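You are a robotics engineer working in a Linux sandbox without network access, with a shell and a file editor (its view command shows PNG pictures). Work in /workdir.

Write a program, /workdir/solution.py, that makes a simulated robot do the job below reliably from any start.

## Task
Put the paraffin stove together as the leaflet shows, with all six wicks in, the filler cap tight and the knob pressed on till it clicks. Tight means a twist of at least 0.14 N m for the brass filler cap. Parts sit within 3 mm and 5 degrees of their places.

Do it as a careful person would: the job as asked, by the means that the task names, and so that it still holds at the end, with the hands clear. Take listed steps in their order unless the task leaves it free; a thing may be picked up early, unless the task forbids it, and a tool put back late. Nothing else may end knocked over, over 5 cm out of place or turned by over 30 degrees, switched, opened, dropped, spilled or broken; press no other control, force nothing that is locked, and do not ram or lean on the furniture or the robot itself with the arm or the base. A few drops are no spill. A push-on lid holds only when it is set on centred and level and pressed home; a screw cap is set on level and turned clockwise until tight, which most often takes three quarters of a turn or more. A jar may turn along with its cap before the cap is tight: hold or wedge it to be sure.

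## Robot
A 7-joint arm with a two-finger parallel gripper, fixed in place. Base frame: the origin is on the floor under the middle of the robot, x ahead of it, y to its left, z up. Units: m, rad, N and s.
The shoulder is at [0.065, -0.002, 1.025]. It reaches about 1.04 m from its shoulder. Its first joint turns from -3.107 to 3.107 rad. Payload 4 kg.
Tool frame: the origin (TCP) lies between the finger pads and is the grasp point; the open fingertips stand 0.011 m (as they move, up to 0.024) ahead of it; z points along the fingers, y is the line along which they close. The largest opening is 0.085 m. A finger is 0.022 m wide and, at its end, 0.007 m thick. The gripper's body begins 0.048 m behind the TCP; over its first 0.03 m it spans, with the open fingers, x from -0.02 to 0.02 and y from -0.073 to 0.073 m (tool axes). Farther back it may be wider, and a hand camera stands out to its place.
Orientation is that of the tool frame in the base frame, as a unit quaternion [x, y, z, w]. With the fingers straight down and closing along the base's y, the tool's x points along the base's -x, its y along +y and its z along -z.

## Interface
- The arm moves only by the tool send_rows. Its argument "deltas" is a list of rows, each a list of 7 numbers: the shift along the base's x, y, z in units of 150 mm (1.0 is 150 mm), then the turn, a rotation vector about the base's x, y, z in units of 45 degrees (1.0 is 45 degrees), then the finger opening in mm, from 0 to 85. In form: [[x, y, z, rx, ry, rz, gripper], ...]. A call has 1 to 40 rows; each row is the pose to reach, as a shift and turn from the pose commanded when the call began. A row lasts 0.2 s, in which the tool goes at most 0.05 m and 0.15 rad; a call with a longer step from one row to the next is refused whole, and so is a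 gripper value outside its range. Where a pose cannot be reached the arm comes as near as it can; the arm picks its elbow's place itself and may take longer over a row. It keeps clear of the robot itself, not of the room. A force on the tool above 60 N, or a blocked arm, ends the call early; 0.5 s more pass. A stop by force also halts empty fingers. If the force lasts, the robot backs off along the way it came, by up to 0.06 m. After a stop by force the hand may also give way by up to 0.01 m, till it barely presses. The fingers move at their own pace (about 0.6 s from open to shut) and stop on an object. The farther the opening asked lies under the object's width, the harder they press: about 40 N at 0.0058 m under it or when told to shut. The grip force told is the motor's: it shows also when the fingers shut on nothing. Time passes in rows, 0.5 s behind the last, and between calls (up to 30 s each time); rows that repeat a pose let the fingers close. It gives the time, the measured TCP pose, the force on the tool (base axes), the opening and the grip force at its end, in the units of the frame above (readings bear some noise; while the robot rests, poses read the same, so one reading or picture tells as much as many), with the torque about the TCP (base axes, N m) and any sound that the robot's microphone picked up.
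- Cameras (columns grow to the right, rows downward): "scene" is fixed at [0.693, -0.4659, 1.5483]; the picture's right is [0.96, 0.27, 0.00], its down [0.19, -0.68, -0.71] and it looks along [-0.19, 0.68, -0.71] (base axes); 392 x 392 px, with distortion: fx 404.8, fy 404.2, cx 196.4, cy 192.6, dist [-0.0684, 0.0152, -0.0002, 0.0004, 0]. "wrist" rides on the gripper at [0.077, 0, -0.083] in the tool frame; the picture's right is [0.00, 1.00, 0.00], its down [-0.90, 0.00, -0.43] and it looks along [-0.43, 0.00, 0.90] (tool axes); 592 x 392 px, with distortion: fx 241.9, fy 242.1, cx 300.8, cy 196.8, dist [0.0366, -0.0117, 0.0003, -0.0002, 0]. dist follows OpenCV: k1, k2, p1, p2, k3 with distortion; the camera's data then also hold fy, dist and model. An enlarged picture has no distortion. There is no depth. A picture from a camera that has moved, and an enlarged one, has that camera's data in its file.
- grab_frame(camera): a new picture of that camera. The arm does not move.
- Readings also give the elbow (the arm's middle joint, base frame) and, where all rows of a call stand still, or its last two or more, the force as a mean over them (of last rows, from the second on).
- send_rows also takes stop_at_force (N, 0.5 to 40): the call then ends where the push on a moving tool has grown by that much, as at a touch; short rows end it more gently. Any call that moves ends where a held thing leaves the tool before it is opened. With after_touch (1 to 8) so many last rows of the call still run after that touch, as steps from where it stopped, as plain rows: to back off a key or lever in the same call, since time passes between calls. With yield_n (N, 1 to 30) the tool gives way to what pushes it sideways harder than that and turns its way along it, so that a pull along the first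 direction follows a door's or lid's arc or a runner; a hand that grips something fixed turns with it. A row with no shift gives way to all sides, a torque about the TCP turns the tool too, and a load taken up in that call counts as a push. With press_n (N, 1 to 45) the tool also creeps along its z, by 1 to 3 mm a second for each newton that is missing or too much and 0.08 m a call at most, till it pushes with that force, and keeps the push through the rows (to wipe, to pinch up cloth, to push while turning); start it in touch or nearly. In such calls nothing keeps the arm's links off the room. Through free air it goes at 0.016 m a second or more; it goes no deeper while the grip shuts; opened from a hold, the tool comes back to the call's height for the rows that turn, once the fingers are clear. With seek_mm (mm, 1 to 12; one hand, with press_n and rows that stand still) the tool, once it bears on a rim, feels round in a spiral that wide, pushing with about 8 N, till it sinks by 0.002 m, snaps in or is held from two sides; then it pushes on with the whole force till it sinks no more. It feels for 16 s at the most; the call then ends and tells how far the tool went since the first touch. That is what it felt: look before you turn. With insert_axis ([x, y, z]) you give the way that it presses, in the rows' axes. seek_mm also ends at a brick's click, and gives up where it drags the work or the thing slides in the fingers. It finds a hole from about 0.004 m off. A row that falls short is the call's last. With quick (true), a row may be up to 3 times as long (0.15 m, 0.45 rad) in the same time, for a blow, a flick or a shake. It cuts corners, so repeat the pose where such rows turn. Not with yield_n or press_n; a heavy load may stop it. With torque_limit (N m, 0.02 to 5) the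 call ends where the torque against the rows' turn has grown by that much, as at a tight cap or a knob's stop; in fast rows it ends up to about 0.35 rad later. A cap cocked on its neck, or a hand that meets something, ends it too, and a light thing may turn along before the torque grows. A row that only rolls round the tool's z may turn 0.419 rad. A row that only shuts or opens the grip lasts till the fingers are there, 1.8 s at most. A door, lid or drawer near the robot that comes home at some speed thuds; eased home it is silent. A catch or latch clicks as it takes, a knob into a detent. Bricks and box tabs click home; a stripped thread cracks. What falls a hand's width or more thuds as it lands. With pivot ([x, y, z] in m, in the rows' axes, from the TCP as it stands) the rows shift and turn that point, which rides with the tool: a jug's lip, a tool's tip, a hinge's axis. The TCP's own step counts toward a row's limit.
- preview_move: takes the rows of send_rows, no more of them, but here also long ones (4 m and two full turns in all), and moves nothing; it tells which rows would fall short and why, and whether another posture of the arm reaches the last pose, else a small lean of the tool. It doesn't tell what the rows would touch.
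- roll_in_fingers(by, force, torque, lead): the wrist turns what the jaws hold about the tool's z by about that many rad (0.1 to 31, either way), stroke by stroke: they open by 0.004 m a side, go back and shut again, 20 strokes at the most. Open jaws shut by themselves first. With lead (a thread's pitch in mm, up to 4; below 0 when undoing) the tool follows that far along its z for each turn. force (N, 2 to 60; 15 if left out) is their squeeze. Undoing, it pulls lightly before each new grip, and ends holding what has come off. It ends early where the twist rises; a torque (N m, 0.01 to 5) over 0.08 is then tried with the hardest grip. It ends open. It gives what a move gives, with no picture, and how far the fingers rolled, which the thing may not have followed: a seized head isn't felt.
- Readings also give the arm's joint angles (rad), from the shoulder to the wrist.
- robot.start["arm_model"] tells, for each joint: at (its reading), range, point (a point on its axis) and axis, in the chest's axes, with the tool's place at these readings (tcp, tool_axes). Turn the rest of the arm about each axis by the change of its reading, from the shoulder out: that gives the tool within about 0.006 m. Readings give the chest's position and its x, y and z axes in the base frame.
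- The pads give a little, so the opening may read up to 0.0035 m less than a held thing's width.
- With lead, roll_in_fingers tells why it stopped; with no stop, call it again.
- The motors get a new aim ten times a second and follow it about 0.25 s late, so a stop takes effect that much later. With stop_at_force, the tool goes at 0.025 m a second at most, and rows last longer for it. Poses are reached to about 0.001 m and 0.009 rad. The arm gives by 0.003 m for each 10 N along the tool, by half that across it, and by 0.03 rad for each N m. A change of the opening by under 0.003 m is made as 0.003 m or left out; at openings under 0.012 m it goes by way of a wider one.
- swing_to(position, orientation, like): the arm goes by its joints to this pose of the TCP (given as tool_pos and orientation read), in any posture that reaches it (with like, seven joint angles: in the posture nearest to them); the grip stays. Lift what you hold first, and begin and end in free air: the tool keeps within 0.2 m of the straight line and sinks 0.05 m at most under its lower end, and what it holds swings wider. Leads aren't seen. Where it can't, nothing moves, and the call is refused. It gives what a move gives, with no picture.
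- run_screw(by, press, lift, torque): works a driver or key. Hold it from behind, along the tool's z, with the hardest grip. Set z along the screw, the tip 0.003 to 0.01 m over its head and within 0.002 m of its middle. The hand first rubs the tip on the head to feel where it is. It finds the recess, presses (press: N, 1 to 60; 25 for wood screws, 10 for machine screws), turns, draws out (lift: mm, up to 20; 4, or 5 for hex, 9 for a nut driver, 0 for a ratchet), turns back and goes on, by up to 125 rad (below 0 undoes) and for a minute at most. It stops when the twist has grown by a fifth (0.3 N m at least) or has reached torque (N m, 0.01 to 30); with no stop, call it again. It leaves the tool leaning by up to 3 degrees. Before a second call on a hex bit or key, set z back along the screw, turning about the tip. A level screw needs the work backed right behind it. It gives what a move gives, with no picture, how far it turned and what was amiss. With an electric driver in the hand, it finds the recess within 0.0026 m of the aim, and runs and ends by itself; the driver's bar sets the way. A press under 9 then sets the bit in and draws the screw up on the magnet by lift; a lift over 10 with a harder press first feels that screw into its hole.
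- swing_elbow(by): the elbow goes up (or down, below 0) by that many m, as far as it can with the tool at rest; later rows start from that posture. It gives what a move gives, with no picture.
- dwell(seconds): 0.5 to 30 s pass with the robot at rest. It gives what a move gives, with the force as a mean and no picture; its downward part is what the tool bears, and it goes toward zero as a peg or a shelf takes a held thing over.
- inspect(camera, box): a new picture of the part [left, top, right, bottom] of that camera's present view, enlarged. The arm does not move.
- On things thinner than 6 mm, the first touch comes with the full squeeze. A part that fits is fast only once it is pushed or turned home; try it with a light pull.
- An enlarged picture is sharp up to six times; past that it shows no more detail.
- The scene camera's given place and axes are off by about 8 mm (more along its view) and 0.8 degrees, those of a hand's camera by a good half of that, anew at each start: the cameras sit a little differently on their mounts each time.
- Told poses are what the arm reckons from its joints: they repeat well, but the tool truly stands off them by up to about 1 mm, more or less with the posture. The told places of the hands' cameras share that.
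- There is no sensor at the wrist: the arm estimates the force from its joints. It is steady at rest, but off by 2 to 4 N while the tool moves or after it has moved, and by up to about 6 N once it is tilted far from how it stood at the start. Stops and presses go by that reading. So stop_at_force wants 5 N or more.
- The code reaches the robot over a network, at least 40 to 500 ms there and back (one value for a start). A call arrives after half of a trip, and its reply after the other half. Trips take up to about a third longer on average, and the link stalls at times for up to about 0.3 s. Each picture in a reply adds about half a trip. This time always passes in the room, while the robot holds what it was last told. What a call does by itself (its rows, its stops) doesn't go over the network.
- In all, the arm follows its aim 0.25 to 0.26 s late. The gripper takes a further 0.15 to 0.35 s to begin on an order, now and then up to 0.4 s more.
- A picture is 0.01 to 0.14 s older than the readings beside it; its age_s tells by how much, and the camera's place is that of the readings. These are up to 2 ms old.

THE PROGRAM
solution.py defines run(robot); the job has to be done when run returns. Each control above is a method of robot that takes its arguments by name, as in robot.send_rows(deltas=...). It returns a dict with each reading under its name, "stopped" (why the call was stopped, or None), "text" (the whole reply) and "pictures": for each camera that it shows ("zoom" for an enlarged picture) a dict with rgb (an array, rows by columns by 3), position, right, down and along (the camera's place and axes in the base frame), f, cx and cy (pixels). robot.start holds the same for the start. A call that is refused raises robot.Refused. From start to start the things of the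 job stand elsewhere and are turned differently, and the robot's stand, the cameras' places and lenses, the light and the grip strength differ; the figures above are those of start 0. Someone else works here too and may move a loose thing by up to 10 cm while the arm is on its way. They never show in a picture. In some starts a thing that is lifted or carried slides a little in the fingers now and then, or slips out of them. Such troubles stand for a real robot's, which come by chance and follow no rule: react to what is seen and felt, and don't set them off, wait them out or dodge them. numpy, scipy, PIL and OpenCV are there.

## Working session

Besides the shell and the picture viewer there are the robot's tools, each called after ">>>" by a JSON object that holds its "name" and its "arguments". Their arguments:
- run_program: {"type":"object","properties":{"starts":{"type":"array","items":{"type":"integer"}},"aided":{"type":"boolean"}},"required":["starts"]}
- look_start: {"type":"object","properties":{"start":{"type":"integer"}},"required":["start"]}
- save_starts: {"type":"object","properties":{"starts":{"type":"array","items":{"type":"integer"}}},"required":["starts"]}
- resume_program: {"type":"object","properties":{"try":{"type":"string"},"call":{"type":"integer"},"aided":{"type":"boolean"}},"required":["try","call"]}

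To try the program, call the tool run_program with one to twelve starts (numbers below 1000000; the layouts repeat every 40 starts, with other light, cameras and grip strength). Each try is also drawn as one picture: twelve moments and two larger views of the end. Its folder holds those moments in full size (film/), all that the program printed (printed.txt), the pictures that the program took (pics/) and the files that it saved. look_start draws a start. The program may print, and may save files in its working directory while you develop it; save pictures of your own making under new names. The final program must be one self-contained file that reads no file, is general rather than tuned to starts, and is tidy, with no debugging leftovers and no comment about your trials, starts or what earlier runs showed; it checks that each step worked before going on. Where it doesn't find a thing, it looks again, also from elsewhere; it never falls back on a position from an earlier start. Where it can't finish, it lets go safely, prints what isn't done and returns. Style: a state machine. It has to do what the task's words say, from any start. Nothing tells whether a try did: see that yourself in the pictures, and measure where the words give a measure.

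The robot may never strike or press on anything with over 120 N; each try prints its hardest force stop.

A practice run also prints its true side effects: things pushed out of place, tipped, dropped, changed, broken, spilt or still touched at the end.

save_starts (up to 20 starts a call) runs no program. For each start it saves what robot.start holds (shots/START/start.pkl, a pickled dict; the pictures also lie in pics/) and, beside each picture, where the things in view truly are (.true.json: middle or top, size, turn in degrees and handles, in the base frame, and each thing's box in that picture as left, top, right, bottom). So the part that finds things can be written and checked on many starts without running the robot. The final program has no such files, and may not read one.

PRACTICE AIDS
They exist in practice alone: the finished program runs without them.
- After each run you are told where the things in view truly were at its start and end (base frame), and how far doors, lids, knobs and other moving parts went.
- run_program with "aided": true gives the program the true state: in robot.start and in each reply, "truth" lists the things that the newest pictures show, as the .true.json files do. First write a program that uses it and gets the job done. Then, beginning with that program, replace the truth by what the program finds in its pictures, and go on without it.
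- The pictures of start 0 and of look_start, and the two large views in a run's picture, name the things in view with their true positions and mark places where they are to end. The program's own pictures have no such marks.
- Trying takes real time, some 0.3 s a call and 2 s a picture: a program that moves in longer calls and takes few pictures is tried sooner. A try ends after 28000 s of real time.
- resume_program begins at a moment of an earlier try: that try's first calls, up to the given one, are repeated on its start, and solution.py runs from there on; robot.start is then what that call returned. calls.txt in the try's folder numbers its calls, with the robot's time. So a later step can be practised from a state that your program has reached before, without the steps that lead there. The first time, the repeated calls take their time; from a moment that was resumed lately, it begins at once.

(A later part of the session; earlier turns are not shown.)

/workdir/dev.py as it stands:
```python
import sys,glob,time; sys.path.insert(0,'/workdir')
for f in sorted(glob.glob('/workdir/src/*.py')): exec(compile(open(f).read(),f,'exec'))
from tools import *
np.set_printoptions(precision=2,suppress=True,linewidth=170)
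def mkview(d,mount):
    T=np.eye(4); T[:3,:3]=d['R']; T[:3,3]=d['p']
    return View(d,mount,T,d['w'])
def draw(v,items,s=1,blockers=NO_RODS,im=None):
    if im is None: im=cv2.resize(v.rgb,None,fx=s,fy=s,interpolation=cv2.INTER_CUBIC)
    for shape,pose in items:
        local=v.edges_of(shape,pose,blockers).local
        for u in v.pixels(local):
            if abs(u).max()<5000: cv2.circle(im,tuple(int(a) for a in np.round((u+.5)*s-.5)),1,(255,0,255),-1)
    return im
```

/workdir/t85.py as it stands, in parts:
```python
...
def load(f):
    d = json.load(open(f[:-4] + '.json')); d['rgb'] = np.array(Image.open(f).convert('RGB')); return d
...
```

View /workdir/tmp/show.png

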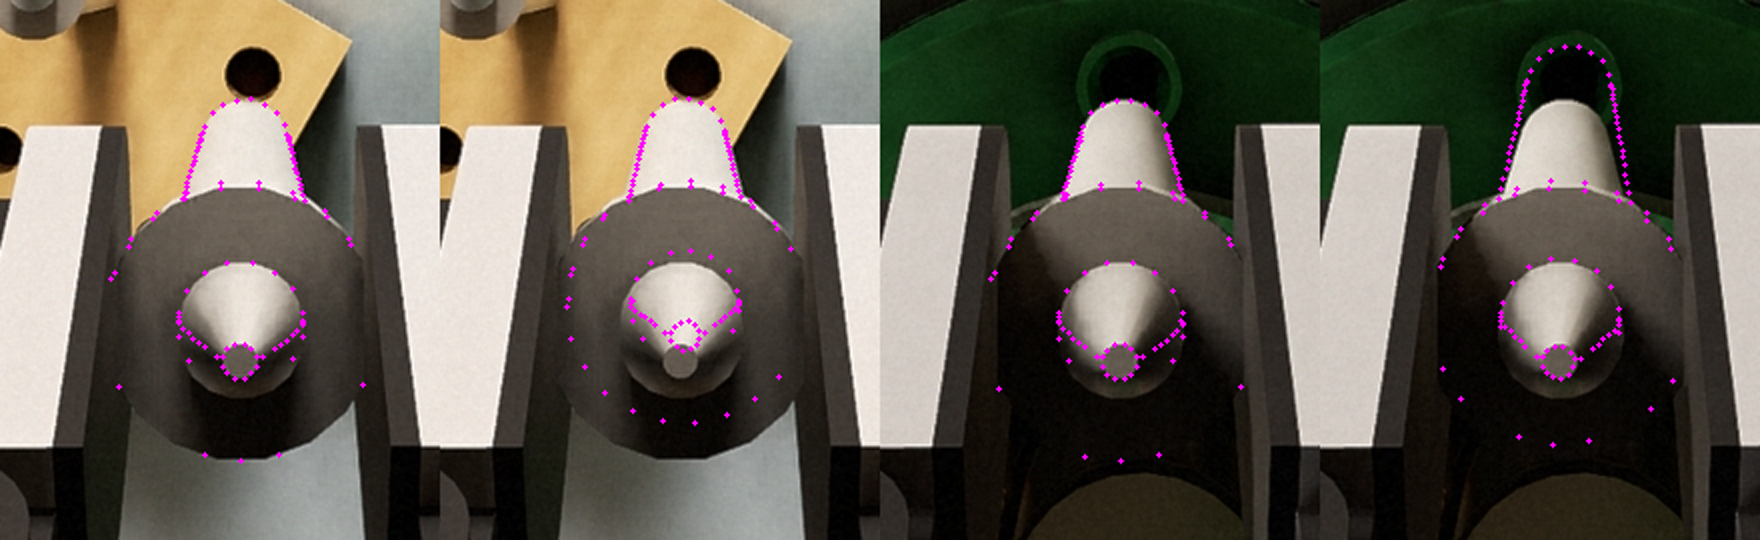

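```bash
cd /workdir && cat src/f_room.py
```

```text
# ---------------------------------------------------------------- the room

class Thing:
    """Something on the table. Its pose is None while it is not known where it is."""

    def __init__(self, kind):
        self.kind, self.shape = kind, kind.shape
        self.pose = None
        self.last_seen = None   # where its middle was when it got lost
        self.base = None        # the tank or rack that it stands in
        self.step = None        # the step on whose seat it sits

    @property
    def rods(self):
        return place_rods(self.pose, self.shape.rods)

    @property
    def skin(self):
        return apply(self.pose, self.shape.skin)

    @property
    def middle(self):
        return apply(self.pose, self.shape.middle)

    def lose(self):
        if self.pose is not None:
            self.last_seen = self.middle
        self.pose = self.base = self.step = None


class Ground:
    """Maps of the table with these things on it: how high they rise, and how far it is from bare table's border."""

    STEP = 2.5 * MM

    def __init__(self, room, things):
        self.table, self.corner = room.table, room.map_points[0, :2]
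        free = cv2.resize(room.free.astype(np.uint8), None, fx=MAP_STEP / self.STEP, fy=MAP_STEP / self.STEP)
        self.heights = np.full(free.shape, room.table, np.float32)
        for thing in things:
            points = apply(thing.pose, thing.shape.surface(0.8 * self.STEP))
            np.maximum.at(self.heights, self._cells(points), points[:, 2])
        bare = (free > 0) & ~ndimage.binary_fill_holes(self.heights > room.table + MM)
        self.clearances = ndimage.distance_transform_edt(bare) * self.STEP
        self.on_table = free > 0

    def _cells(self, points):
        cells = np.clip((points[..., :2] - self.corner) / self.STEP + 0.5, 0, len(self.heights) - 1).astype(int)
        return cells[..., 0], cells[..., 1]

    def lifts(self, points, shifts=NO_SHIFT, heights=None):
        """For each level shift of these points: how far they have to rise to rest on the ground."""
        heights, strides = self.heights if heights is None else heights, (len(self.heights), 1)
        cells, steps = np.transpose(self._cells(points)), np.round(shifts[:, :2] / self.STEP).astype(int)
        under = heights.take((cells @ strides)[:, None] + steps @ strides, mode="clip")
        return (under - points[:, 2:].astype(np.float32)).max(0, initial=-np.inf)

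    @cached_property
    def props(self):
        """How high the ground rises at or just beside each place."""
        return cv2.dilate(self.heights, np.ones((5, 5)))

    def rests(self, underside, pose, shape, shifts, step):
        """Those of the level shifts of a shape at which it has support at both ends, each with the lift onto it."""
        middle = apply(pose, shape.middle)
        shifts = shifts[self.on_table[self._cells(middle + shifts)]]
        lifts = self.lifts(underside, shifts)
        ahead = (underside - middle) @ compass(bearing(axis(pose))) > 0
        for half in (underside[ahead], underside[~ahead]):
            held_up = self.lifts(half, shifts, self.props) > lifts - 2.5 * step
            shifts, lifts = shifts[held_up], lifts[held_up]
        return shifts + np.outer(lifts, UP)

    def clearance(self, points):
        return self.clearances[self._cells(points)]

    def hazard(self, points):
        """How bad it would be if something fell at these places: least on bare table, most beside the table."""
        return np.exp(-self.clearance(points) / 0.03) + 4 * ~self.on_table[self._cells(points)]


MAP_STEP = 0.01


class Room:
    """What is known of the table and the things on it."""

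    def __init__(self):
        self.table = 0.74       # the usual height, till it is measured
        self.tank, self.rack = Thing(TANK), Thing(RACK)
        self.parts = [Thing(step.kind) for step in STEPS]
        self.clutter = NO_RODS  # a fence round all that is not part of the job
        self.map_points = self.free = None

    def known(self, without=()):
        return [t for t in (self.tank, self.rack, *self.parts) if t.pose is not None and t not in without]

    def rods(self, without=()):
        return np.vstack([NO_RODS, *(thing.rods for thing in self.known(without))])

    def obstacles(self, without=()):
        return np.vstack([self.rods(without), self.clutter])

    def ground(self, without=()):
        return Ground(self, self.known(without))

    def relocate(self, thing, pose):
        """Gives a thing a new pose and takes along what stands in it."""
        for part in self.parts:
            if part.base is thing:
                part.pose = pose @ inverse(thing.pose) @ part.pose
        thing.pose = pose

    def seated(self, kind=None):
        return [part for part in self.parts if part.step is not None and kind in (None, part.kind)]

    def loose(self, kind=None):
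        return [part for part in self.parts if part.step is None and kind in (None, part.kind)]

    def open_steps(self, kind=None):
        taken = [part.step for part in self.seated()]
        return [step for step in STEPS if kind in (None, step.kind) and not any(step is other for other in taken)]

    def stove(self):
        """The shape of the tank with all that sits on it, less what lies in the dark at the foot of the chimney."""
        shape = Shape()
        for thing in (self.tank, *self.seated()):
            shape.include(thing.shape, inverse(self.tank.pose) @ thing.pose)
        if self.seated(CHIMNEY):
            shape.edges, shape.paints = (marks[(norm(marks[:, :2]) > 57.5 * MM) | (marks[:, 2] > 130 * MM)]
                                         for marks in (shape.edges, shape.paints))
        return shape

    def seat(self, step):
        """Where the step's part belongs. The pan support goes where the ring truly lies."""
        seat = self.tank.pose @ frame(step.seat * MM)
        for ring in self.seated(RING) if step.kind is PAN else ():
            seat[:2, 3] = ring.pose[:2, 3]
        return seat

    def is_on_seat(self, pose, step):
        seat, symmetry = self.seat(step), step.kind.symmetry
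        off = origin(pose) - origin(seat)
        off[2] -= np.clip(off[2], -step.sink * MM, 0)
        return (norm(off) < 2.6 * MM and tilt_of(pose) < 4 * DEG
                and (not symmetry or abs(wrap(yaw(pose) - yaw(seat), symmetry)) < 4 * DEG))

    def empty_holes(self):
        """The poses of things that would stand in the rack's empty holes."""
        holes = [] if self.rack.pose is None else rack_holes(self.rack.pose)
        return [hole for hole in holes if all(flat_distance(origin(hole), origin(part.pose)) > 0.015
                                              for part in self.parts if part.base is self.rack)]

    def nests_for(self, kind):
        """The poses of a part of this kind on each free seat and in each empty hole."""
        seats = [moved(self.seat(step), -UP * sunk * MM) for step in self.open_steps(kind) for sunk in {0, step.sink}]
        return seats + (self.empty_holes() if kind in (WICK, LEG) else [])

    def rods_beside(self, thing):
        return self.rods(without=[thing, *(part for part in self.parts if part.base is thing)])

    def has_space_for(self, thing, pose, slack=2.5 * MM):
        """Whether a thing at this pose would keep out of the table and of all other things."""
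        points = apply(pose, thing.shape.surface(thing.shape.extent / 6))
        depths = np.minimum(rod_distances(points, self.rods_beside(thing)).min(1), points[:, 2] - self.table)
        return np.percentile(depths, 10) > -slack

    def stands_apart(self, thing, pose, slack=2.5 * MM):
        """Whether a thing at this pose would have space, and would not stand within another."""
        columns = columns_over(self.rods_beside(thing))
        return (norm(columns[:, :2] - pose[:2, 3]) > columns[:, 2]).all() and self.has_space_for(thing, pose, slack)

    def is_cluttered(self, point):
        return not self.free.ravel()[norm(self.map_points - point).argmin()]

    def map_clutter(self, views):
        """Fences off whatever else stands on the table, as high as the pictures allow it to be."""
        levels = np.arange(0, 0.31, 0.02)
        points = grid(0.7, MAP_STEP) + at_height(origin(self.tank.pose), self.table)
        square = (round(len(points) ** 0.5),) * 2
        rods = self.rods()
        columns = columns_over(rods)
        spans = norm(points[:, None, :2] - columns[:, :2])
        gaps = (spans - columns[:, 2]).min(1)
        seeds = points[(gaps > 0.012) & (gaps < 0.024)]
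        empty, seen = np.zeros((len(levels), len(points)), bool), np.zeros(len(points), bool)
        for view in views:
            visible = view.shown(seeds, rods)
            bare = view.region_of(visible[COLOURS["grey"](*view.colours(visible).T)])
            red, _, blue = cv2.split(view.smooth)
            low = cv2.erode((red > 1.75 * blue + 5).astype(np.uint8), np.ones((3, 3))) > 0
            for k, level in enumerate(levels):
                pixels = view.project(points + UP * level)
                inside = np.nonzero(view.holds(pixels))[0]
                inside = inside[view.unhidden(points[inside] + UP * level, NO_RODS if k else rods)]
                across, down = pixels[inside].astype(int).T
                empty[k, inside] |= bare[down, across] | (low[down, across] & (k > 0))
                seen[inside] |= k == 0
        shadows = (spans - 1.25 * columns[:, 2]).min(1) < 0.022
        free = (empty[0] | shadows).reshape(square)
        taken = ndimage.binary_opening(seen.reshape(square) & ~free, np.ones((3, 3)))
        fence = np.nonzero((taken & ndimage.binary_dilation(free, iterations=3)).ravel())[0]
        toward_robot = points[fence] + np.linspace(0.03, 0.3, 28)[:, None, None] * unit(SHOULDER - points[fence])
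        cells = np.clip((toward_robot - points[0])[..., :2] / MAP_STEP, 0, square[0] - 1).round().astype(int)
        fence = fence[empty[0].reshape(square)[cells[..., 0], cells[..., 1]].any(0)]
        heights = np.where(empty.any(0), levels[empty.argmax(0)], levels[-1])
        self.clutter = np.array([[*points[k], *UP, heights[k], 0, MAP_STEP / 2] for k in fence]).reshape(-1, 9)
        bare = ndimage.binary_opening(empty[0].reshape(square), np.ones((2, 2))) | (gaps < 0).reshape(square)
        outline = cv2.convexHull(cv2.findNonZero(bare.astype(np.uint8)))
        within = cv2.fillConvexPoly(np.zeros(square, np.uint8), outline, 1) > 0
        self.map_points, self.free = points, ndimage.binary_closing(free, np.ones((3, 3))) & within


def rack_holes(pose):
    return [pose @ frame(hole * MM) for hole in RACK_HOLES]


# ---------------------------------------------------------------- ways through the room

def crowding(balls, rods, table):
    """A cost that grows as these balls come near the rods or the table, and steeply once they would touch."""
    rods = rods[norm(rods[:, :2] - balls[0, :2]) < 0.27 + rods[:, 8] + rods[:, 6] * norm(rods[:, 3:5])]
    radii = balls[:, 3] / MM
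    to_rods = rod_distances(balls[:, :3], rods).min(1, initial=1) / MM - radii
    to_table = np.where(radii > 6, (balls[:, 2] - table) / MM - radii, np.inf)
    nearness = np.maximum(1 - np.minimum(to_rods, to_table) / (7 + 0.6 * radii), 0).max()
    return 3 * nearness ** 2 + np.clip(max((np.maximum(radii / 4, 1) - to_rods).max(), 1 - to_table.min()), 0, 30)


def lift_needed(balls, columns, floor, margin):
    """How far these balls have to rise to be over the floor, and to pass over the columns with this margin."""
    columns = columns[norm(columns[:, :2] - balls[0, :2]) < 0.35 + columns[:, 2]]
    aside = norm(balls[:, None, :2] - columns[:, :2]) - columns[:, 2]
    room = (balls[:, 3:] + margin) ** 2 - np.maximum(aside, 0) ** 2
    rise = columns[:, 3] + np.sqrt(np.maximum(room, 0)) - balls[:, 2:3]
    return max((floor + balls[:, 3] - balls[:, 2]).max(), rise[room > 0].max(initial=-np.inf))


def arch_over(heights, spacing):
    """Heights, at least those given, that rise once and sink once and are nowhere very steep."""
    apart = abs(np.subtract.outer(*[np.arange(len(heights))] * 2))
    raised = (heights - 1.5 * spacing * np.maximum(apart - 1, 0)).max(1)
    return np.minimum(np.maximum.accumulate(raised), np.maximum.accumulate(raised[::-1])[::-1])


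def route(start, goal, balls, columns, table, spacing, ground=None):
    """Tool poses that lead from above the start, over everything, to above the goal.

    Given the ground, the way keeps the last ball, which stands for the load, over bare table where it can.
    """
    travel = (origin(goal) - origin(start))[:2]
    length = max(norm(travel), 0.2 * turn_along(blend(start, goal, np.linspace(0, 1, 5))))
    shares = np.linspace(0, 1, int(length / spacing) + 2)
    straight = blend(start, goal, shares)
    aside = compass(bearing(travel) + np.pi / 2) * min(0.3 * norm(travel), 0.1)
    lowest = balls[place_balls(start, balls)[:, 2].argmin(), :3]
    choices = []
    for early, late in sorted(product(range(-2, 3), repeat=2), key=norm):
        bows = 3 * shares * (1 - shares) * (early * (1 - shares) + late * shares)
        poses = [moved(pose, aside * bow) for pose, bow in zip(straight, bows)]
        heights = np.array([pose[2, 3] + lift_needed(place_balls(pose, balls), columns, table + 0.035, 0.012)
                            for pose in poses])
        heights[[0, -1]] = np.maximum(heights[[0, -1]], (start[2, 3], goal[2, 3]))
        poses = [within_reach(moved(pose, UP * (z - pose[2, 3])), lowest)
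                 for pose, z in zip(poses, arch_over(heights, spacing))]
        path = np.array([apply(pose, balls[-1, :3]) for pose in (start, *poses, goal)])
        hazard = ground.hazard(path[1:]) * (0.5 + 10 * (path[1:, 2] - table)) if ground else 0
        cost = (norm(np.diff(path, axis=0)) * (0.5 + hazard)).sum()
        out_of_reach = sum(np.isinf(strain(pose)) for pose in poses[1:])
        choices.append((cost + out_of_reach, poses))
        if not ground and not out_of_reach and heights.max() < table + 0.38:
            break
    return min(choices, key=lambda choice: choice[0])[1]


def viewpoint(point, distance, heading, arm, room, slant=16 * DEG):
    """A tool pose from which the wrist camera looks down on a point, clear of the fingers, with about this heading."""
    sight_line = apply(frame(rotvec=(0, -12 * DEG, 0)), UP)
    rods, balls, choices = room.obstacles(), hand_balls(arm.opening), []
    for turn, pitch, extra in product(np.arange(-90, 91, 15) * DEG, np.arange(0, 51, 8) * DEG, (0, 0.06, 0.12)):
        tool = hand_down((0, 0, 0), heading + turn, pitch)
        tool = moved(tool, point - apply(tool, origin(arm.camera_in_tool) + sight_line * (distance + extra)))
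        choices.append((strain(tool) + 1.5 * abs(turn) + 3 * abs(pitch - slant) + 12 * extra, tool))
    cost, tool = cheapest(choices, lambda pose: 3 * crowding(place_balls(pose, balls + (0, 0, 0, 0.02)), rods, 0))
    if np.isinf(cost):
        raise Trouble("there is no place to look from")
    return tool


def cheapest(choices, surcharge, bound=np.inf):
    """Of these pairs of a cost and a choice, the one that is cheapest with its surcharge, if it is under the bound."""
    best = (bound, None)
    for cost, choice in sorted(choices, key=lambda pair: pair[0]):
        if cost >= best[0]:
            break
        best = min(best, (cost + surcharge(choice), choice), key=lambda pair: pair[0])
    return best


# ---------------------------------------------------------------- how to grip a part, and where to take it

OPEN_BY, RELEASE_BY = 14 * MM, 9 * MM   # how much wider than a part the jaws are on the way to it, and on leaving it
STEEPEST = 56 * DEG                     # between the fingers and the vertical

# held: the part's pose in the tool's frame once the jaws are shut. Grips of one family hold the part alike.
Grip = namedtuple("Grip", "tool held width opening family")
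Setting = namedtuple("Setting", "tool on_seat")


def turns_by(period):
    return np.arange(0, 2 * np.pi - 1e-6, period or 15 * DEG)


def resting(shape, rotvec):
    """The shape, turned, with its middle over the origin and its lowest point level with it."""
    pose = frame(rotvec=rotvec) @ frame(-shape.middle)
    return moved(pose, -UP * apply(pose, shape.skin)[:, 2].min())


def finger_corners(width, spare):
    """Points at the fingertips, in the tool's frame, while the jaws close on this width from so much wider."""
    return np.array([(x, side * (width / 2 + gap), fingertip(width)) for x in (-0.011, 0, 0.011) for side in (-1, 1)
                     for gap in (2 * MM, spare / 2, spare / 2 + 6 * MM)])


class Planner:
    """Finds how to take a part to its seat or, failing that, to a place from where it can be taken there."""

    def __init__(self, room, part, step, failed, detours):
        self.room, self.part, self.kind, self.failed, self.detours = room, part, part.kind, failed, detours
        self.rods, self.ground = room.obstacles(without=[part]), room.ground(without=[part])
        lifts = range(0, step.drop + 1, 7) if step else []
        self.seats = [(0.05 * lift, moved(room.seat(step), UP * lift * MM)) for lift in lifts]

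    def crowding(self, tool, opening):
        """How crowded the hand is at a pose and on the way by which it comes there."""
        balls = hand_balls(opening)
        balls = place_balls(tool, np.vstack([balls, balls[::2] - (0, 0, 0.03, 0)]))
        return crowding(balls, self.rods, self.room.table)

    def awkwardness(self, tool):
        """What a pose costs the arm, and more if one like it has gone wrong."""
        alike = [other for other in self.failed
                 if norm(origin(other) - origin(tool)) < 0.04 and turn_along([tool, other]) < 0.5]
        return strain(tool) + min(strain(drawn_back(tool, 0.04)), 3) + 2 * len(alike)

    def hands_on(self, pose, hold, leans):
        """For each way to take a hold from above: its lean and turn, the tool's pose, and the part's in the tool."""
        if not self.kind.symmetry and tilt_of(pose) > 3 * DEG:
            pose = pose @ spin(bearing(pose[2]))
        contact = np.multiply(hold.contact, MM)
        slew = turned(np.eye(4), np.multiply(hold.slew, DEG), contact)
        for lean in leans:
            if hold.leans[0] <= abs(lean) <= hold.leans[1]:
                own = frame(contact, (hold.roll * DEG, 0, 0)) @ hand_down((0, 0, 0), 0, lean * DEG)
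                own = own @ frame(UP * (GRIP_DEPTH - fingertip(hold.width * MM)))
                for turn in turns_by(self.kind.grip_turn):
                    tool = pose @ spin(turn) @ slew @ own
                    if -tool[2, 2] > np.cos(STEEPEST):
                        yield lean, turn, tool, inverse(spin(turn) @ own)

    def grips(self, pose, leans=range(-175, 181, 5), spares=(OPEN_BY, OPEN_BY / 2)):
        """Ways to grip the part at a pose, each with what it costs in itself."""
        kind = self.kind
        for (number, hold), spare in product(enumerate(kind.holds), spares):
            width = hold.width * MM
            corners = finger_corners(width, spare)
            for lean, turn, tool, held in self.hands_on(pose, hold, leans):
                lift = max(self.ground.lifts(apply(tool, corners))[0] + np.clip(width / 8, MM, 2.5 * MM), 0)
                if lift < (6 + 6.5 * np.sin(tilt_of(tool))) * MM:
                    cost = hold.cost + 3 * (spare < OPEN_BY) + 0.02 * abs(lean - kind.lean / DEG)
                    cost += 0.1 * lift / MM + 3 * abs(tool[2, 1]) * (lift > 0)
                    family = (lean, number, turn if kind.symmetry else 0, round(lift / 0.004))
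                    grip = Grip(moved(tool, UP * lift), moved(held, -tool[2, :3] * lift), width, width + spare, family)
                    yield cost + self.awkwardness(grip.tool), grip

    def free_spots(self, count):
        """Places on bare table near the part and in easy reach, each with a cost."""
        points = self.room.map_points
        costs = (40 * np.maximum(self.kind.shape.extent + 0.06 - self.ground.clearance(points), 0)
                 + norm((points - self.part.middle)[:, :2])
                 + 15 * np.maximum(abs(norm((points - SHOULDER)[:, :2]) - 0.54) - 0.08, 0))
        for _ in range(count):
            spot = points[costs.argmin()]
            yield costs.min(), spot
            costs[norm(points - spot) < 0.07] = np.inf

    @cached_property
    def resting_places(self):
        """Poses on bare table, each with a cost that includes that of a grip which takes the part on from there."""
        shape, best = self.kind.shape, []
        for tilt in self.kind.tilts[self.kind is LEG:]:
            places, quarters = [], round(tilt / 90)
            for (cost, spot), turn in product(self.free_spots(14), turns_by(30 * DEG) if quarters == 1 else [0.0]):
                pose = moved(resting(shape, compass(turn) * tilt * DEG), spot)
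                if self.ground.clearance(apply(pose, shape.skin)).min() > 0.012:
                    grips = list(self.grips(pose, ([0, 15], [45, 55], [135])[quarters], [OPEN_BY]))
                    cost += cheapest(grips, lambda grip: 1.5 * self.crowding(grip.tool, grip.opening), 12)[0]
                    places.append((cost + (4, 7, 22)[quarters] + 3 * self.detours, pose))
            best += sorted(places, key=lambda place: place[0])[:30 if quarters == 1 else 3]
        return best

    def setting_among(self, goals, held, width, on_seat, bound):
        best, corners = (bound, None), finger_corners(width, RELEASE_BY)
        for cost, pose in sorted(goals, key=lambda goal: goal[0]):
            if cost < best[0]:
                choices = []
                for tool in [pose @ spin(turn) @ inverse(held) for turn in turns_by(self.kind.symmetry)]:
                    if -tool[2, 2] > np.cos(STEEPEST):
                        fall = max(self.room.table - 1.5 * MM - apply(tool, corners)[:, 2].min(), 0)
                        tool, backward = moved(tool, UP * fall), on_seat * max(-pitch_of(tool) / DEG - 5, 0)
                        choices.append((cost + self.awkwardness(tool) + fall / MM + 0.15 * backward,
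                                        Setting(tool, on_seat)))
                found = cheapest(choices, lambda setting: self.crowding(setting.tool, width + RELEASE_BY), best[0])
                best = found if found[1] else best
        return best

    def best_setting(self, held, width, bound=np.inf, aside=False):
        """The cost of setting down a part that is held so, and how to do it; on bare table if it is to go aside."""
        direct = self.setting_among([] if aside else self.seats, held, width, True, bound)
        detour = self.setting_among(self.resting_places if direct[0] > 4 else [], held, width, False, direct[0])
        return detour if detour[1] else direct

    def best_grip(self):
        """The cost of the best grip with what follows from it, and the grip."""
        settings = {}

        def surcharge(grip):
            cost = self.crowding(grip.tool, grip.opening)
            if cost < 10 and grip.family not in settings:
                settings[grip.family] = self.best_setting(grip.held, grip.width, 40)[0]
            return 1.5 * cost + settings[grip.family] if cost < 10 else np.inf

        poses = [self.part.pose] + [self.kind.shape.flipped(self.part.pose)] * self.kind.reversible
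        return cheapest([choice for pose in poses for choice in self.grips(pose)], surcharge, 40)

    def shoves(self):
        """Pairs of tool poses between which the shut fingers push the part toward more room, each with a cost."""
        points, corners = apply(self.part.pose, self.kind.shape.surface(4 * MM)), finger_corners(0, 0)
        rods = self.rods[rod_distances(self.part.middle, self.rods) < self.kind.shape.extent + 0.08]

        def gaps(shift):
            return rod_distances(points + shift, rods).min(1, initial=0.03)

        for ahead, length in product(circle(24), (0.015, 0.035)):
            if min(gaps(ahead * length * share).min() for share in (0.3, 0.6, 1)) < min(gaps(0).min(), 0) - 2 * MM:
                continue
            gain = gaps(ahead * length).mean() - gaps(0).mean()
            cost = self.ground.hazard(self.part.middle + ahead * (length + 0.02)) - 400 * gain
            struck = points[abs((points - self.part.middle) @ np.cross(UP, ahead)) < 7 * MM]
            rear = self.part.middle + ahead * ((struck - self.part.middle) @ ahead).min()
            for heading, lean in product(turns_by(90 * DEG) + bearing(ahead), grid(15 * DEG, 15 * DEG)):
                tool = frame(rear, lean) @ hand_down((0, 0, 0), heading) @ frame(-UP * fingertip(0))
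                tips = apply(tool, corners)
                back = ahead * ((rear - tips) @ ahead).min()
                shifts = np.linspace(back - ahead * 5 * MM, back + ahead * length, 8)
                lift = max(self.ground.lifts(tips, shifts).max(), points[:, 2].min() - tips[:, 2].min()) + 2 * MM
                if rear[2] + lift < struck[:, 2].max() - 3 * MM:
                    tools = [moved(tool, shift + UP * lift) for shift in shifts[[0, -1]]]
                    yield cost + 3 * norm(lean) + self.awkwardness(tools[0]), tools

    def best_shove(self):
        def surcharge(tools):
            cost = max(self.crowding(tool, 0) for tool in blend(*tools, np.linspace(0, 1, 5)))
            return cost if cost < 7 else np.inf

        return cheapest(self.shoves(), surcharge, 12)[1]
```

```bash
cd /workdir && for s in 30 31 32 33 34 35 36 37 38 39; do echo -n "$s: "; tail -1 runs/035_start$s/calls.txt; done; python - <<'EOF'
for s in (33,):
    L=[l.split() for l in open(f'/workdir/runs/035_start{s}/calls.txt') if l[0].isdigit()]
    print(''.join({'send_rows':'m','inspect':'i','grab_frame':'g'}.get(l[3],'X') for l in L))
EOF
cat t82.py | head -30; cat t83.py; df -h /workdir | tail -1
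```

```text
30: 481 834.9 s send_rows
31: 415 755.5 s send_rows
32: 395 638.4 s send_rows
33: 575 1076.4 s send_rows
34: 432 765.1 s send_rows
35: 419 747.5 s send_rows
36: 416 861.7 s send_rows
37: 410 684.0 s send_rows
38: 422 688.1 s send_rows
39: 474 994.0 s send_rows
mgXiimimmimimimXimiiimiiimiiimiiimXiiimiiimiiimXiiimimimimmmmmimiiimiiimmmimmmmmmmmmmmmmimimmmmmimiiimiiimmmimmmXmmiimimimmmmmimiiimiiimmmimimimmmmmimiiimiiimmmimimimmmmmimiiimiiimmmimimimmmmmimiiimiiimmmimimimmmmmimiiimiiimmmimimimmmmmimiiimiiimmmimimimmmmmimimiiimiiimmmiiimiiimmmmiiimimiiimiiimmmmimmmmmmimimimXimXimimXimXimimmmmmimimXiiimiiimiiimmmiiimmmiiimmmmimmmmmmimimXimXimXimimXimXimimmmmmimiiimiiimmmimimimmmmimXiiimiiimmmimimimmmmimiiimiiimmmimXimimmmmmimiiimiiimmmimimimmmmmimiiimiiimmmimimimmmmmimiiimiiimiiimmmimXimimmmmmimimiiimiiimmmimXimimmmmmimiiimiiimmmim
from dev import *
import json
from PIL import Image
def load(f):
    d=json.load(open(f[:-4]+'.json')); d['rgb']=np.array(Image.open(f).convert('RGB')); return d
def best(run,tank):
    out=[]
    sh=Shape(); [sh.include(WICK.shape,frame((t+UP*55)*MM)) for t in TUBES]
    fs=sorted(glob.glob('runs/%s/pics/*_zoom.png'%run))
    for f in fs[int(len(fs)*.45):int(len(fs)*.8)]:
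        v=View(load(f),Mount()); tops=apply(tank,[(t+UP*109)*MM for t in TUBES])
        if not v.holds(v.project(tops)).all() or norm(origin(v.camera)-tops.mean(0))>.3: continue
        best=0
        pale=COLOURS['pale'](*cv2.split(v.smooth))&(v.smooth.sum(2)>200)
        for s in grid(6*MM,MM):
            px=np.clip(v.project(tops+s),0,v.size-1).astype(int); best=max(best,np.sort(v.smooth[px[:,1],px[:,0]].sum(1)*pale[px[:,1],px[:,0]])[:2].sum())
        out.append((best,f,v,tops))
    return max(out,key=lambda o:o[0])
if __name__=='__main__':
    T=eval(sys.argv[2]); ims=[]
    for s,(x,y,a) in T.items():
        b,f,v,tops=best('%s_start%d'%(sys.argv[1],s),frame((x,y,.74),UP*a*DEG))
        c=v.project(tops).mean(0); h=int(np.ptp(v.project(tops),axis=0).max()*1.5)
        im=cv2.getRectSubPix(v.rgb,(2*h,2*h),tuple(c.astype(float))); im=cv2.resize(im,(300,300),interpolation=cv2.INTER_CUBIC)
        im=np.clip(255*(im/255.)**.7,0,255).astype(np.uint8); cv2.putText(im,'%d %s'%(s,f.split('/')[-1][:3]),(4,18),0,.6,(255,255,0),2); ims.append(im)
    while len(ims)%5: ims.append(ims[0]*0)
    Image.fromarray(np.vstack([np.hstack(ims[k:k+5]) for k in range(0,len(ims),5)])).save('tmp/wicks.png')
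import sys,glob,numpy as np,cv2
from PIL import Image
ims=[]
for d in sorted(glob.glob('runs/'+sys.argv[1]+'_start*')):
    im=np.array(Image.open(sorted(glob.glob(d+'/film/*.png'))[-1]).convert('RGB')); h,w=im.shape[:2]
    im=cv2.resize(im,(300,300),interpolation=cv2.INTER_AREA); cv2.putText(im,d.split('start')[-1],(4,20),0,.7,(255,255,0),2); ims.append(im)
while len(ims)%5: ims.append(ims[0]*0)
Image.fromarray(np.vstack([np.hstack(ims[k:k+5]) for k in range(0,len(ims),5)])).save('tmp/ends.png'); print(h,w)
/dev/vda        252G  3.5G   78G   5% /
```

```bash
cd /workdir && cat src/e_arm.py
```

```text
# ---------------------------------------------------------------- the arm

UPPER_ARM, FOREARM, WRIST_TO_TCP = 0.4208, 0.3143, 0.31
LONGEST_REACH = 0.72    # from the shoulder to the middle of the wrist
MOST_BEND = 2.0         # between the forearm and the fingers
EASY_JOINTS = np.array([0.0, 0.1, 0.0, 1.4, 0.0, 1.4, 0.0])
ROW_TURN = 0.13
GRIP_DEPTH = 8 * MM     # from the point that is gripped to the fingertips


class Trouble(Exception):
    """A step did not go as planned."""


class Slipped(Trouble):
    """The part has left the fingers."""


class NotThere(Trouble):
    """The part is not where it was thought to be."""


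class FellShort(Trouble):
    """The arm cannot take a pose from its present posture."""


def wrist_of(tool):
    """The middle of the wrist, from the shoulder."""
    return origin(tool) - WRIST_TO_TCP * axis(tool) - SHOULDER


def forearm_to(wrist):
    """The direction of the forearm with the elbow up."""
    stretch = norm(wrist)
    droop = np.arccos(np.clip((FOREARM ** 2 + stretch ** 2 - UPPER_ARM ** 2) / (2 * FOREARM * stretch), -1, 1))
    return apply(frame(rotvec=compass(bearing(wrist) + np.pi / 2) * droop), wrist / stretch)


def lean_of(tool):
    """The turn that takes the fingers from straight down to where they point."""
    return swing(-UP, axis(tool))


def twist_of(tool):
    """How far the hand is turned about its fingers, from having its camera on the side away from the robot."""
    return wrap(heading_of(frame(rotvec=-lean_of(tool)) @ tool) - azimuth_of(origin(tool)))


def strain(tool):
    """How awkward a tool pose is for the arm; infinite unless it is reached with the elbow up and the hand dipped."""
    wrist = wrist_of(tool)
    stretch = norm(wrist)
    if not 0.27 < stretch < LONGEST_REACH:
        return np.inf
    forearm, twist = forearm_to(wrist), twist_of(tool)
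    bend, hinge = angle_between(forearm, axis(tool)), np.cross(forearm, axis(tool))
    dip = hinge @ compass(bearing(wrist) + np.pi / 2)
    roll = abs(twist + wrap(np.arctan2(hinge @ tool[:3, 0], -hinge @ tool[:3, 1]) - twist))
    if bend > MOST_BEND or dip < 0.1 or max(roll, abs(twist)) > 2.8:
        return np.inf
    return (max(stretch - 0.68, 0) * 25 + max(bend - 1.7, 0) * 3 + max(0.4 - dip, 0) * 4
            + 0.15 * roll + max(roll - 2.1, 0) * 2)


def within_reach(tool, pivot=(0, 0, 0)):
    """Leans a tool pose toward the robot, about a point in the tool's frame, as far as the arm needs to reach it."""
    side = compass(azimuth_of(origin(tool)) - np.pi / 2)
    for angle in np.arange(0, 45, 2) * DEG:
        leaning = turned(tool, side * angle, apply(tool, pivot)) if angle else tool
        wrist, share = wrist_of(leaning), 0.97 if angle else 1
        if norm(wrist) < LONGEST_REACH * share and angle_between(forearm_to(wrist), axis(leaning)) < MOST_BEND * share:
            return leaning
    return tool


def drawn_back(tool, distance):
    return moved(tool, -axis(tool) * distance)


def hand_balls(width):
    """Balls (centre in the tool frame, radius) that fill the hand at this opening."""
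    tip, half = fingertip(width) / MM, width / 2 / MM
    finger = [(x, half + 3.5, tip - back, 3.8) for x in (-7.5, 0, 7.5) for back in (3.5, 10, 17, 25, 33)]
    finger += [(0, half + 7.5, tip - back, 6) for back in (13, 21, 29, 37)]
    finger += [(x, half + 7, tip - 50, 10) for x in (-9, 9)] + [(x, half / 2 + 11, -55, 10) for x in (-9, 9)]
    finger += [(0, half + 20, tip - 50, 10), (0, 38 + 0.6 * half, -50, 10), (0, 52 + 0.25 * half, -70, 12)]
    finger += [(0, 20, -75, 25), (70, 25, -168, 22)]
    body = [(0, 0, z, 47) for z in (-118, -160, -210, -260, -310)]
    body += [(84, 0, -94, 19), (57, 0, -105, 9), (-48, 0, -95, 24)]
    return np.vstack([finger, np.multiply(finger, (1, -1, 1, 1)), body]) * MM


def place_balls(pose, balls):
    return np.c_[apply(pose, balls[:, :3]), balls[:, 3]]


def blend(a, b, shares):
    """Poses between two tool poses. The hand turns the way that does not wind up its wrist."""
    azimuths = azimuth_of(origin(a)), azimuth_of(origin(b))
    start, end = (np.r_[origin(tool), apply(spin(-azimuth), lean_of(tool)), twist_of(tool), azimuth]
                  for tool, azimuth in zip((a, b), azimuths))
    change = end - start
    change[7] = wrap(change[7])
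    if abs(wrap(change[6])) < 0.5:
        change[6] = wrap(change[6])
    return [frame(values[0:3], UP * values[7]) @ frame(rotvec=values[3:6]) @ hand_down((0, 0, 0), values[6])
            for values in start + np.outer(shares, change)]


def turn_along(poses):
    return sum(norm(rotvec_of(inverse(a) @ b)) for a, b in zip(poses, poses[1:]))


class Arm:
    """The robot's controls and cameras, in poses of the base frame."""

    def __init__(self, robot):
        self.robot = robot
        self.sounds = []
        self.holding = False
        self._read(robot.start)
        self.opening = min(self.width, 0.085)
        self.mount = Mount()
        self.finder = View(robot.start["pictures"]["wrist"], self.mount)
        self.camera_in_tool = inverse(self.tool) @ self.finder.told

    def _read(self, reply):
        self.tool = self.aim = frame(reply["tool_pos"], Rotation.from_quat(reply["orientation"]).as_rotvec())
        self.force, self.width = np.array(reply["wrist_force"]), reply["gripper_width"]
        self.joints = np.array(reply["joint angles"])
        self.sounds.append(str(reply.get("heard") or ""))
        if self.holding and (self.width < 0.6 * MM or "left the tool" in (reply["stopped"] or "")):
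            self.holding = False
            raise Slipped("the part has left the fingers")
        return reply

    def has_heard(self, word):
        return any(word in sound for sound in self.sounds)

    def _send(self, poses, **options):
        """Sends one row for each pose. Gives the reason if the robot stopped, and the number of rows that it tried."""
        rows = [[*(origin(pose) - origin(self.aim)) / 0.15, *rotvec_of(pose @ inverse(self.aim)) / (np.pi / 4),
                 self.opening / MM] for pose in poses]
        reply = self._read(self.robot.send_rows(deltas=np.array(rows).tolist(), **options))
        short = re.search(r"out of reach\D*(\d+)", reply["text"])
        tried = int(short[1]) if short else len(poses)
        if short and not reply["stopped"]:
            self.aim = poses[tried - 1]
        return reply["stopped"], tried

    def follow(self, waypoints, step, leeway, **options):
        """Goes through these poses, falling short by leeway at most. Gives the reason if the robot stopped."""
        poses = []
        for a, b in zip([self.aim, *waypoints], waypoints):
            turn = turn_along(blend(a, b, np.linspace(0, 1, 5)))
            count = int(max(norm(origin(b) - origin(a)) / step, turn / ROW_TURN)) + 1
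            poses += blend(a, b, np.arange(1, count + 1) / count)
        while poses:
            batch = poses[:38 if turn_along(poses[:38]) < 2.7 else 20]
            stopped, tried = self._send(batch + batch[-1:] * (len(batch) == len(poses)), **options)
            if stopped:
                return stopped
            if norm(origin(self.aim) - origin(self.tool)) + 0.1 * turn_along([self.aim, self.tool]) > leeway:
                raise FellShort("the arm fell short")
            poses = poses[tried:]
        return None

    def move(self, *waypoints, step=0.045, leeway=0.025):
        stopped = self.follow(waypoints, step, leeway)
        if stopped:
            raise Trouble(stopped)

    def travel(self, way, step=0.045):
        """Goes a long way through free air, and lifts the elbow if it has swung aside."""
        self.move(*way, step=step)
        if abs(self.joints[2]) > 0.4:
            self._read(self.robot.swing_elbow(by=0.3))

    def feel(self, pose, limit=6):
        """Goes gently to a pose and stops at a touch. Tells whether there was one.

        The force is only an estimate, so a stop far from the pose counts once a firmer push has got no farther.
        """
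        left = np.inf
        for extra in (0, 4, 4, 4):
            if not self.follow([pose], 4 * MM, 5 * MM, stop_at_force=limit + extra):
                return False
            before, left = left, norm(origin(pose) - origin(self.tool))
            if left < 3 * MM or left > before - 1.5 * MM:
                break
        return True

    def rise(self, height):
        self.move(within_reach(moved(self.tool, UP * height)), step=0.01, leeway=np.inf)

    def nudge(self, shift):
        """Shifts the aim a little and waits, so that the force read is the one at rest."""
        self._send([moved(self.aim, shift)] * 2)

    def set_opening(self, opening):
        self.holding, self.opening = False, opening
        self._send([self.aim])

    def swing_to(self, pose, like=None):
        """Goes to a pose by the joints, ending near these angles, or else with the elbow up and the wrist unwound."""
        like = np.r_[azimuth_of(origin(pose)), EASY_JOINTS[1:6], twist_of(pose)] if like is None else like
        self._read(self.robot.swing_to(position=origin(pose).tolist(), like=like.tolist(),
                                       orientation=Rotation.from_matrix(pose[:3, :3]).as_quat().tolist()))

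    def tool_at(self, joints):
        """The tool's pose at these joint angles."""
        model, pose = self.robot.start["arm_model"], frame(self.robot.start["chest position"])
        for point, direction, change in zip(model["point"], model["axis"], joints - model["at"]):
            pose = pose @ turned(np.eye(4), unit(direction) * change, point)
        return pose @ frame(model["tcp"], Rotation.from_matrix(np.transpose(model["tool_axes"])).as_rotvec())

    def unwind(self):
        """Lifts the wrist high and then takes the easiest posture, in swings so short that their way is known."""
        easy = np.r_[azimuth_of(origin(self.tool)), EASY_JOINTS[1:]]
        for goal in (np.where([0, 1, 0, 1, 0, 0, 0], easy, self.joints), easy):
            count = int(abs(goal - self.joints).max() / 0.5) + 1
            for joints in np.linspace(self.joints, goal, count + 1)[1:]:
                self.swing_to(self.tool_at(joints), joints)

    def screw(self, turns, torque, lead):
        """Turns what lies between the fingers clockwise. Tells whether the twist rose to the torque."""
        reply = self._read(self.robot.roll_in_fingers(by=2 * np.pi * turns, force=20, torque=torque, lead=lead))
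        self.opening = min(self.width, 0.085)
        return "torque" in (reply["stopped"] or "")

    def photo(self, points=None, margin=0.0):
        """A wrist picture, enlarged to these points and a margin round them."""
        size = self.finder.size
        low, high = np.zeros(2), size
        if points is not None:
            local = apply(inverse(self.tool @ self.camera_in_tool @ self.mount.offset), points)
            pixels = np.clip(self.finder.pixels(local), 0, size)
            middle = (pixels.min(0) + pixels.max(0)) / 2
            half = np.ptp(pixels, axis=0) * 0.52 + margin * self.finder.focal / max(np.median(local[:, 2]), 0.05)
            half = size * np.clip((half / size).max(), 1 / 11, 1 / 2)
            middle = np.clip(middle, half, size - half)
            low, high = middle - half, middle + half
        reply = self.robot.inspect(camera="wrist", box=np.r_[low, high].round().astype(int).tolist())
        return View(reply["pictures"]["zoom"], self.mount, self.tool, self.width)

    def scene(self):
        return View(self.robot.grab_frame(camera="scene")["pictures"]["scene"], Mount())
```

```bash
cd /workdir && cat runs/035_start33/printed.txt; ls runs/035_start33 runs/035_start33/film; cat t84.py; python - <<'EOF'
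import glob,json,numpy as np
for f in sorted(glob.glob('/workdir/runs/035_start33/pics/*_zoom.json')):
    n=int(f.split('/')[-1][:3])
    if 270<n<500:
        d=json.load(open(f)); print(n,np.round(d['position'],3).tolist(),int(d['f']),end=' | ')
EOF
```

```text
The stove is complete.
runs/035_start33:
calls.txt
film
film.png
log.pkl
pics
printed.txt
solution.py

runs/035_start33/film:
00_0s.png
01_24s.png
02_49s.png
03_145s.png
04_185s.png
05_277s.png
06_345s.png
07_429s.png
08_534s.png
09_742s.png
10_916s.png
11_1077s.png
import sys,glob,numpy as np,cv2
from PIL import Image
run,a,b=sys.argv[1],int(sys.argv[2]),int(sys.argv[3]); per=int(sys.argv[4]) if len(sys.argv)>4 else 5; w=1500//per
ims=[]
for f in sorted(glob.glob('runs/'+run+'/pics/*.png')):
    n=int(f.split('/')[-1].split('_')[0])
    if a<=n<=b:
        im=cv2.resize(np.array(Image.open(f).convert('RGB')),(w,w*2//3),interpolation=cv2.INTER_AREA); im=np.clip(255*(im/255.)**.75,0,255).astype(np.uint8); cv2.putText(im,str(n),(4,18),0,.6,(255,255,0),2); ims.append(im)
while len(ims)%per: ims.append(ims[0]*0)
Image.fromarray(np.vstack([np.hstack(ims[k:k+per]) for k in range(0,len(ims),per)])).save('tmp/seq.png')
271 [0.509, 0.251, 1.022] 359 | 272 [0.509, 0.251, 1.022] 1157 | 274 [0.51, 0.252, 0.985] 916 | 275 [0.51, 0.252, 0.985] 312 | 276 [0.51, 0.252, 0.985] 990 | 280 [0.507, 0.252, 1.001] 1328 | 283 [0.576, -0.002, 0.934] 761 | 285 [0.576, -0.003, 0.935] 761 | 291 [0.574, 0.05, 1.016] 522 | 293 [0.574, 0.049, 1.027] 585 | 295 [0.528, 0.269, 1.035] 585 | 296 [0.528, 0.268, 1.035] 391 | 297 [0.528, 0.268, 1.035] 1068 | 299 [0.527, 0.269, 1.022] 585 | 300 [0.527, 0.269, 1.022] 368 | 301 [0.527, 0.269, 1.022] 1002 | 306 [0.528, 0.268, 1.022] 585 | 307 [0.528, 0.268, 1.022] 368 | 308 [0.528, 0.268, 1.022] 1011 |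 310 [0.529, 0.269, 1.021] 585 | 311 [0.529, 0.269, 1.021] 367 | 312 [0.529, 0.269, 1.021] 1011 | 317 [0.529, 0.268, 1.021] 585 | 318 [0.529, 0.268, 1.021] 368 | 319 [0.529, 0.268, 1.021] 1002 | 321 [0.529, 0.268, 1.034] 555 | 323 [0.54, 0.276, 1.023] 555 | 324 [0.54, 0.276, 1.023] 372 | 325 [0.54, 0.276, 1.023] 1033 | 327 [0.541, 0.276, 1.008] 555 | 328 [0.541, 0.276, 1.008] 350 | 329 [0.541, 0.276, 1.008] 971 | 335 [0.542, 0.276, 1.021] 555 | 342 [0.422, 0.212, 1.119] 532 | 344 [0.536, -0.136, 1.025] 414 | 347 [0.592, -0.001, 1.06] 414 | 350 [0.535, 0.136, 1.026] 414 | 353 [0.492, -0.115, 1.035] 1012 | 355 [0.592, 0.001, 1.069] 1011 | 359 [0.49, 0.115, 1.036] 1012 | 362 [0.623, 0.0, 0.941] 794 | 364 [0.623, 0.0, 0.94] 786 | 370 [0.557, 0.062, 1.023] 534 | 372 [0.557, 0.062, 1.031] 579 | 375 [0.513, 0.275, 1.037] 579 | 376 [0.513, 0.275, 1.037] 389 | 377 [0.513, 0.275, 1.037] 1064 | 380 [0.512, 0.276, 1.022] 579 | 381 [0.512, 0.276, 1.022] 366 | 382 [0.512, 0.276, 1.022] 991 | 384 [0.512, 0.276, 1.022] 579 | 385 [0.512, 0.276, 1.022] 366 | 386 [0.512, 0.276, 1.022] 991 | 390 [0.512, 0.277, 1.023] 579 | 391 [0.512, 0.277, 1.023] 367 | 392 [0.512, 0.277, 1.023] 1004 | 396 [0.513, 0.276, 1.022] 579 | 397 [0.513, 0.276, 1.022] 366 | 398 [0.513, 0.276, 1.022] 997 | 403 [0.513, 0.275, 1.037] 579 | 411 [0.422, 0.213, 1.119] 530 | 413 [0.612, -0.246, 1.026] 416 | 416 [0.693, -0.125, 1.059] 414 | 419 [0.628, 0.013, 1.026] 414 | 423 [0.593, -0.221, 1.035] 1011 | 425 [0.714, -0.128, 1.07] 1017 | 428 [0.636, 0.005, 1.035] 1018 | 431 [0.717, -0.13, 0.946] 826 | 433 [0.716, -0.129, 0.946] 826 | 439 [0.541, 0.064, 1.032] 550 | 442 [0.511, 0.263, 1.031] 550 | 443 [0.511, 0.262, 1.031] 380 | 444 [0.511, 0.262, 1.031] 1023 | 446 [0.51, 0.263, 1.019] 550 | 447 [0.51, 0.263, 1.019] 359 | 448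 [0.51, 0.263, 1.019] 971 | 452 [0.495, 0.257, 1.03] 865 | 454 [0.642, 0.088, 0.959] 572 | 456 [0.642, 0.086, 0.958] 565 | 461 [0.65, 0.09, 1.076] 416 | 464 [0.547, 0.231, 1.076] 416 | 465 [0.547, 0.231, 1.076] 458 | 466 [0.547, 0.231, 1.076] 1269 | 469 [0.545, 0.232, 1.028] 416 | 470 [0.545, 0.232, 1.028] 379 | 471 [0.545, 0.232, 1.028] 1037 | 475 [0.538, 0.227, 1.043] 586 | 477 [0.381, 0.52, 0.975] 456 | 479 [0.381, 0.52, 0.975] 458 | 484 [0.383, 0.524, 1.103] 343 | 486 [0.491, 0.333, 1.102] 343 | 487 [0.491, 0.333, 1.103] 494 | 488 [0.491, 0.333, 1.102] 1332 | 490 [0.49, 0.33, 1.042] 343 | 491 [0.49, 0.33, 1.042] 396 | 492 [0.49, 0.33, 1.042] 1106 | 497 [0.486, 0.328, 1.058] 462 | 
```

```bash
cd /workdir && python - <<'EOF'
import numpy as np,cv2
from PIL import Image
ns=[285,291,299,301,306,317,321,327,335,364,380,382,433,446,448,452]
ims=[]
for n in ns:
    im=cv2.resize(np.array(Image.open('/workdir/runs/035_start33/pics/%03d_zoom.png'%n).convert('RGB')),(420,280),interpolation=cv2.INTER_AREA); im=np.clip(255*(im/255.)**.7,0,255).astype(np.uint8); cv2.putText(im,str(n),(4,18),0,.6,(255,255,0),2); ims.append(im)
Image.fromarray(np.vstack([np.hstack(ims[k:k+4]) for k in range(0,16,4)])).save('/workdir/tmp/seq.png')
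import pickle
L=pickle.load(open('/workdir/runs/035_start33/log.pkl','rb')); print(type(L),len(L)); 
x=L[290] if isinstance(L,list) else L
print(str(x)[:1500])
EOF
```

```text
<class 'dict'> 6
{'log': [{'what': 'choose_part', 'snap': {'mount': array([[ 9.99988355e-01, -2.82695698e-03, -3.91126113e-03,
        -4.40165075e-04],
       [ 2.85328290e-03,  9.99973204e-01,  6.74167291e-03,
         3.29688648e-03],
       [ 3.89209791e-03, -6.75275433e-03,  9.99969625e-01,
        -1.04572043e-03],
       [ 0.00000000e+00,  0.00000000e+00,  0.00000000e+00,
         1.00000000e+00]]), 'table': np.float64(0.7403179852623049), 'opening': 0.085, 'tool': array([[ 0.30719864,  0.94720587,  0.09181524,  0.17782698],
       [ 0.91176437, -0.32058937,  0.25672592,  0.29577205],
       [ 0.27260729,  0.00484801, -0.96211318,  0.97771782],
       [ 0.        ,  0.        ,  0.        ,  1.        ]]), 'width': np.float64(0.085), 'done': 0, 'part': None, 'things': [(array([[ 7.10794689e-01,  7.03399525e-01, -1.36798426e-04,
         4.72326255e-01],
       [-7.03399534e-01,  7.10794651e-01, -2.43844879e-04,
         2.49509940e-01],
       [-7.42847828e-05,  2.69547594e-04,  9.99999961e-01,
         7.40317985e-01],
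       [ 0.00000000e+00,  0.00000000e+00,  0.00000000e+00,
         1.00000000e+00]]), None, None), (array([[-0.52000337, -0.85416421,  0.        ,  0.20167917],
       [ 0.85416421, -0.52000337,  0.        ,  0.36168112],
       [ 0.        ,  0.        ,  1.        ,  0.74035096],
       [ 0.        ,  0.        ,  0.        ,  1.        ]]), None, None), (array([[ 1.        ,  0.        ,  0.        ,  0.66764739],
       [ 0.        ,  1.        ,  0.        , -0.09
```

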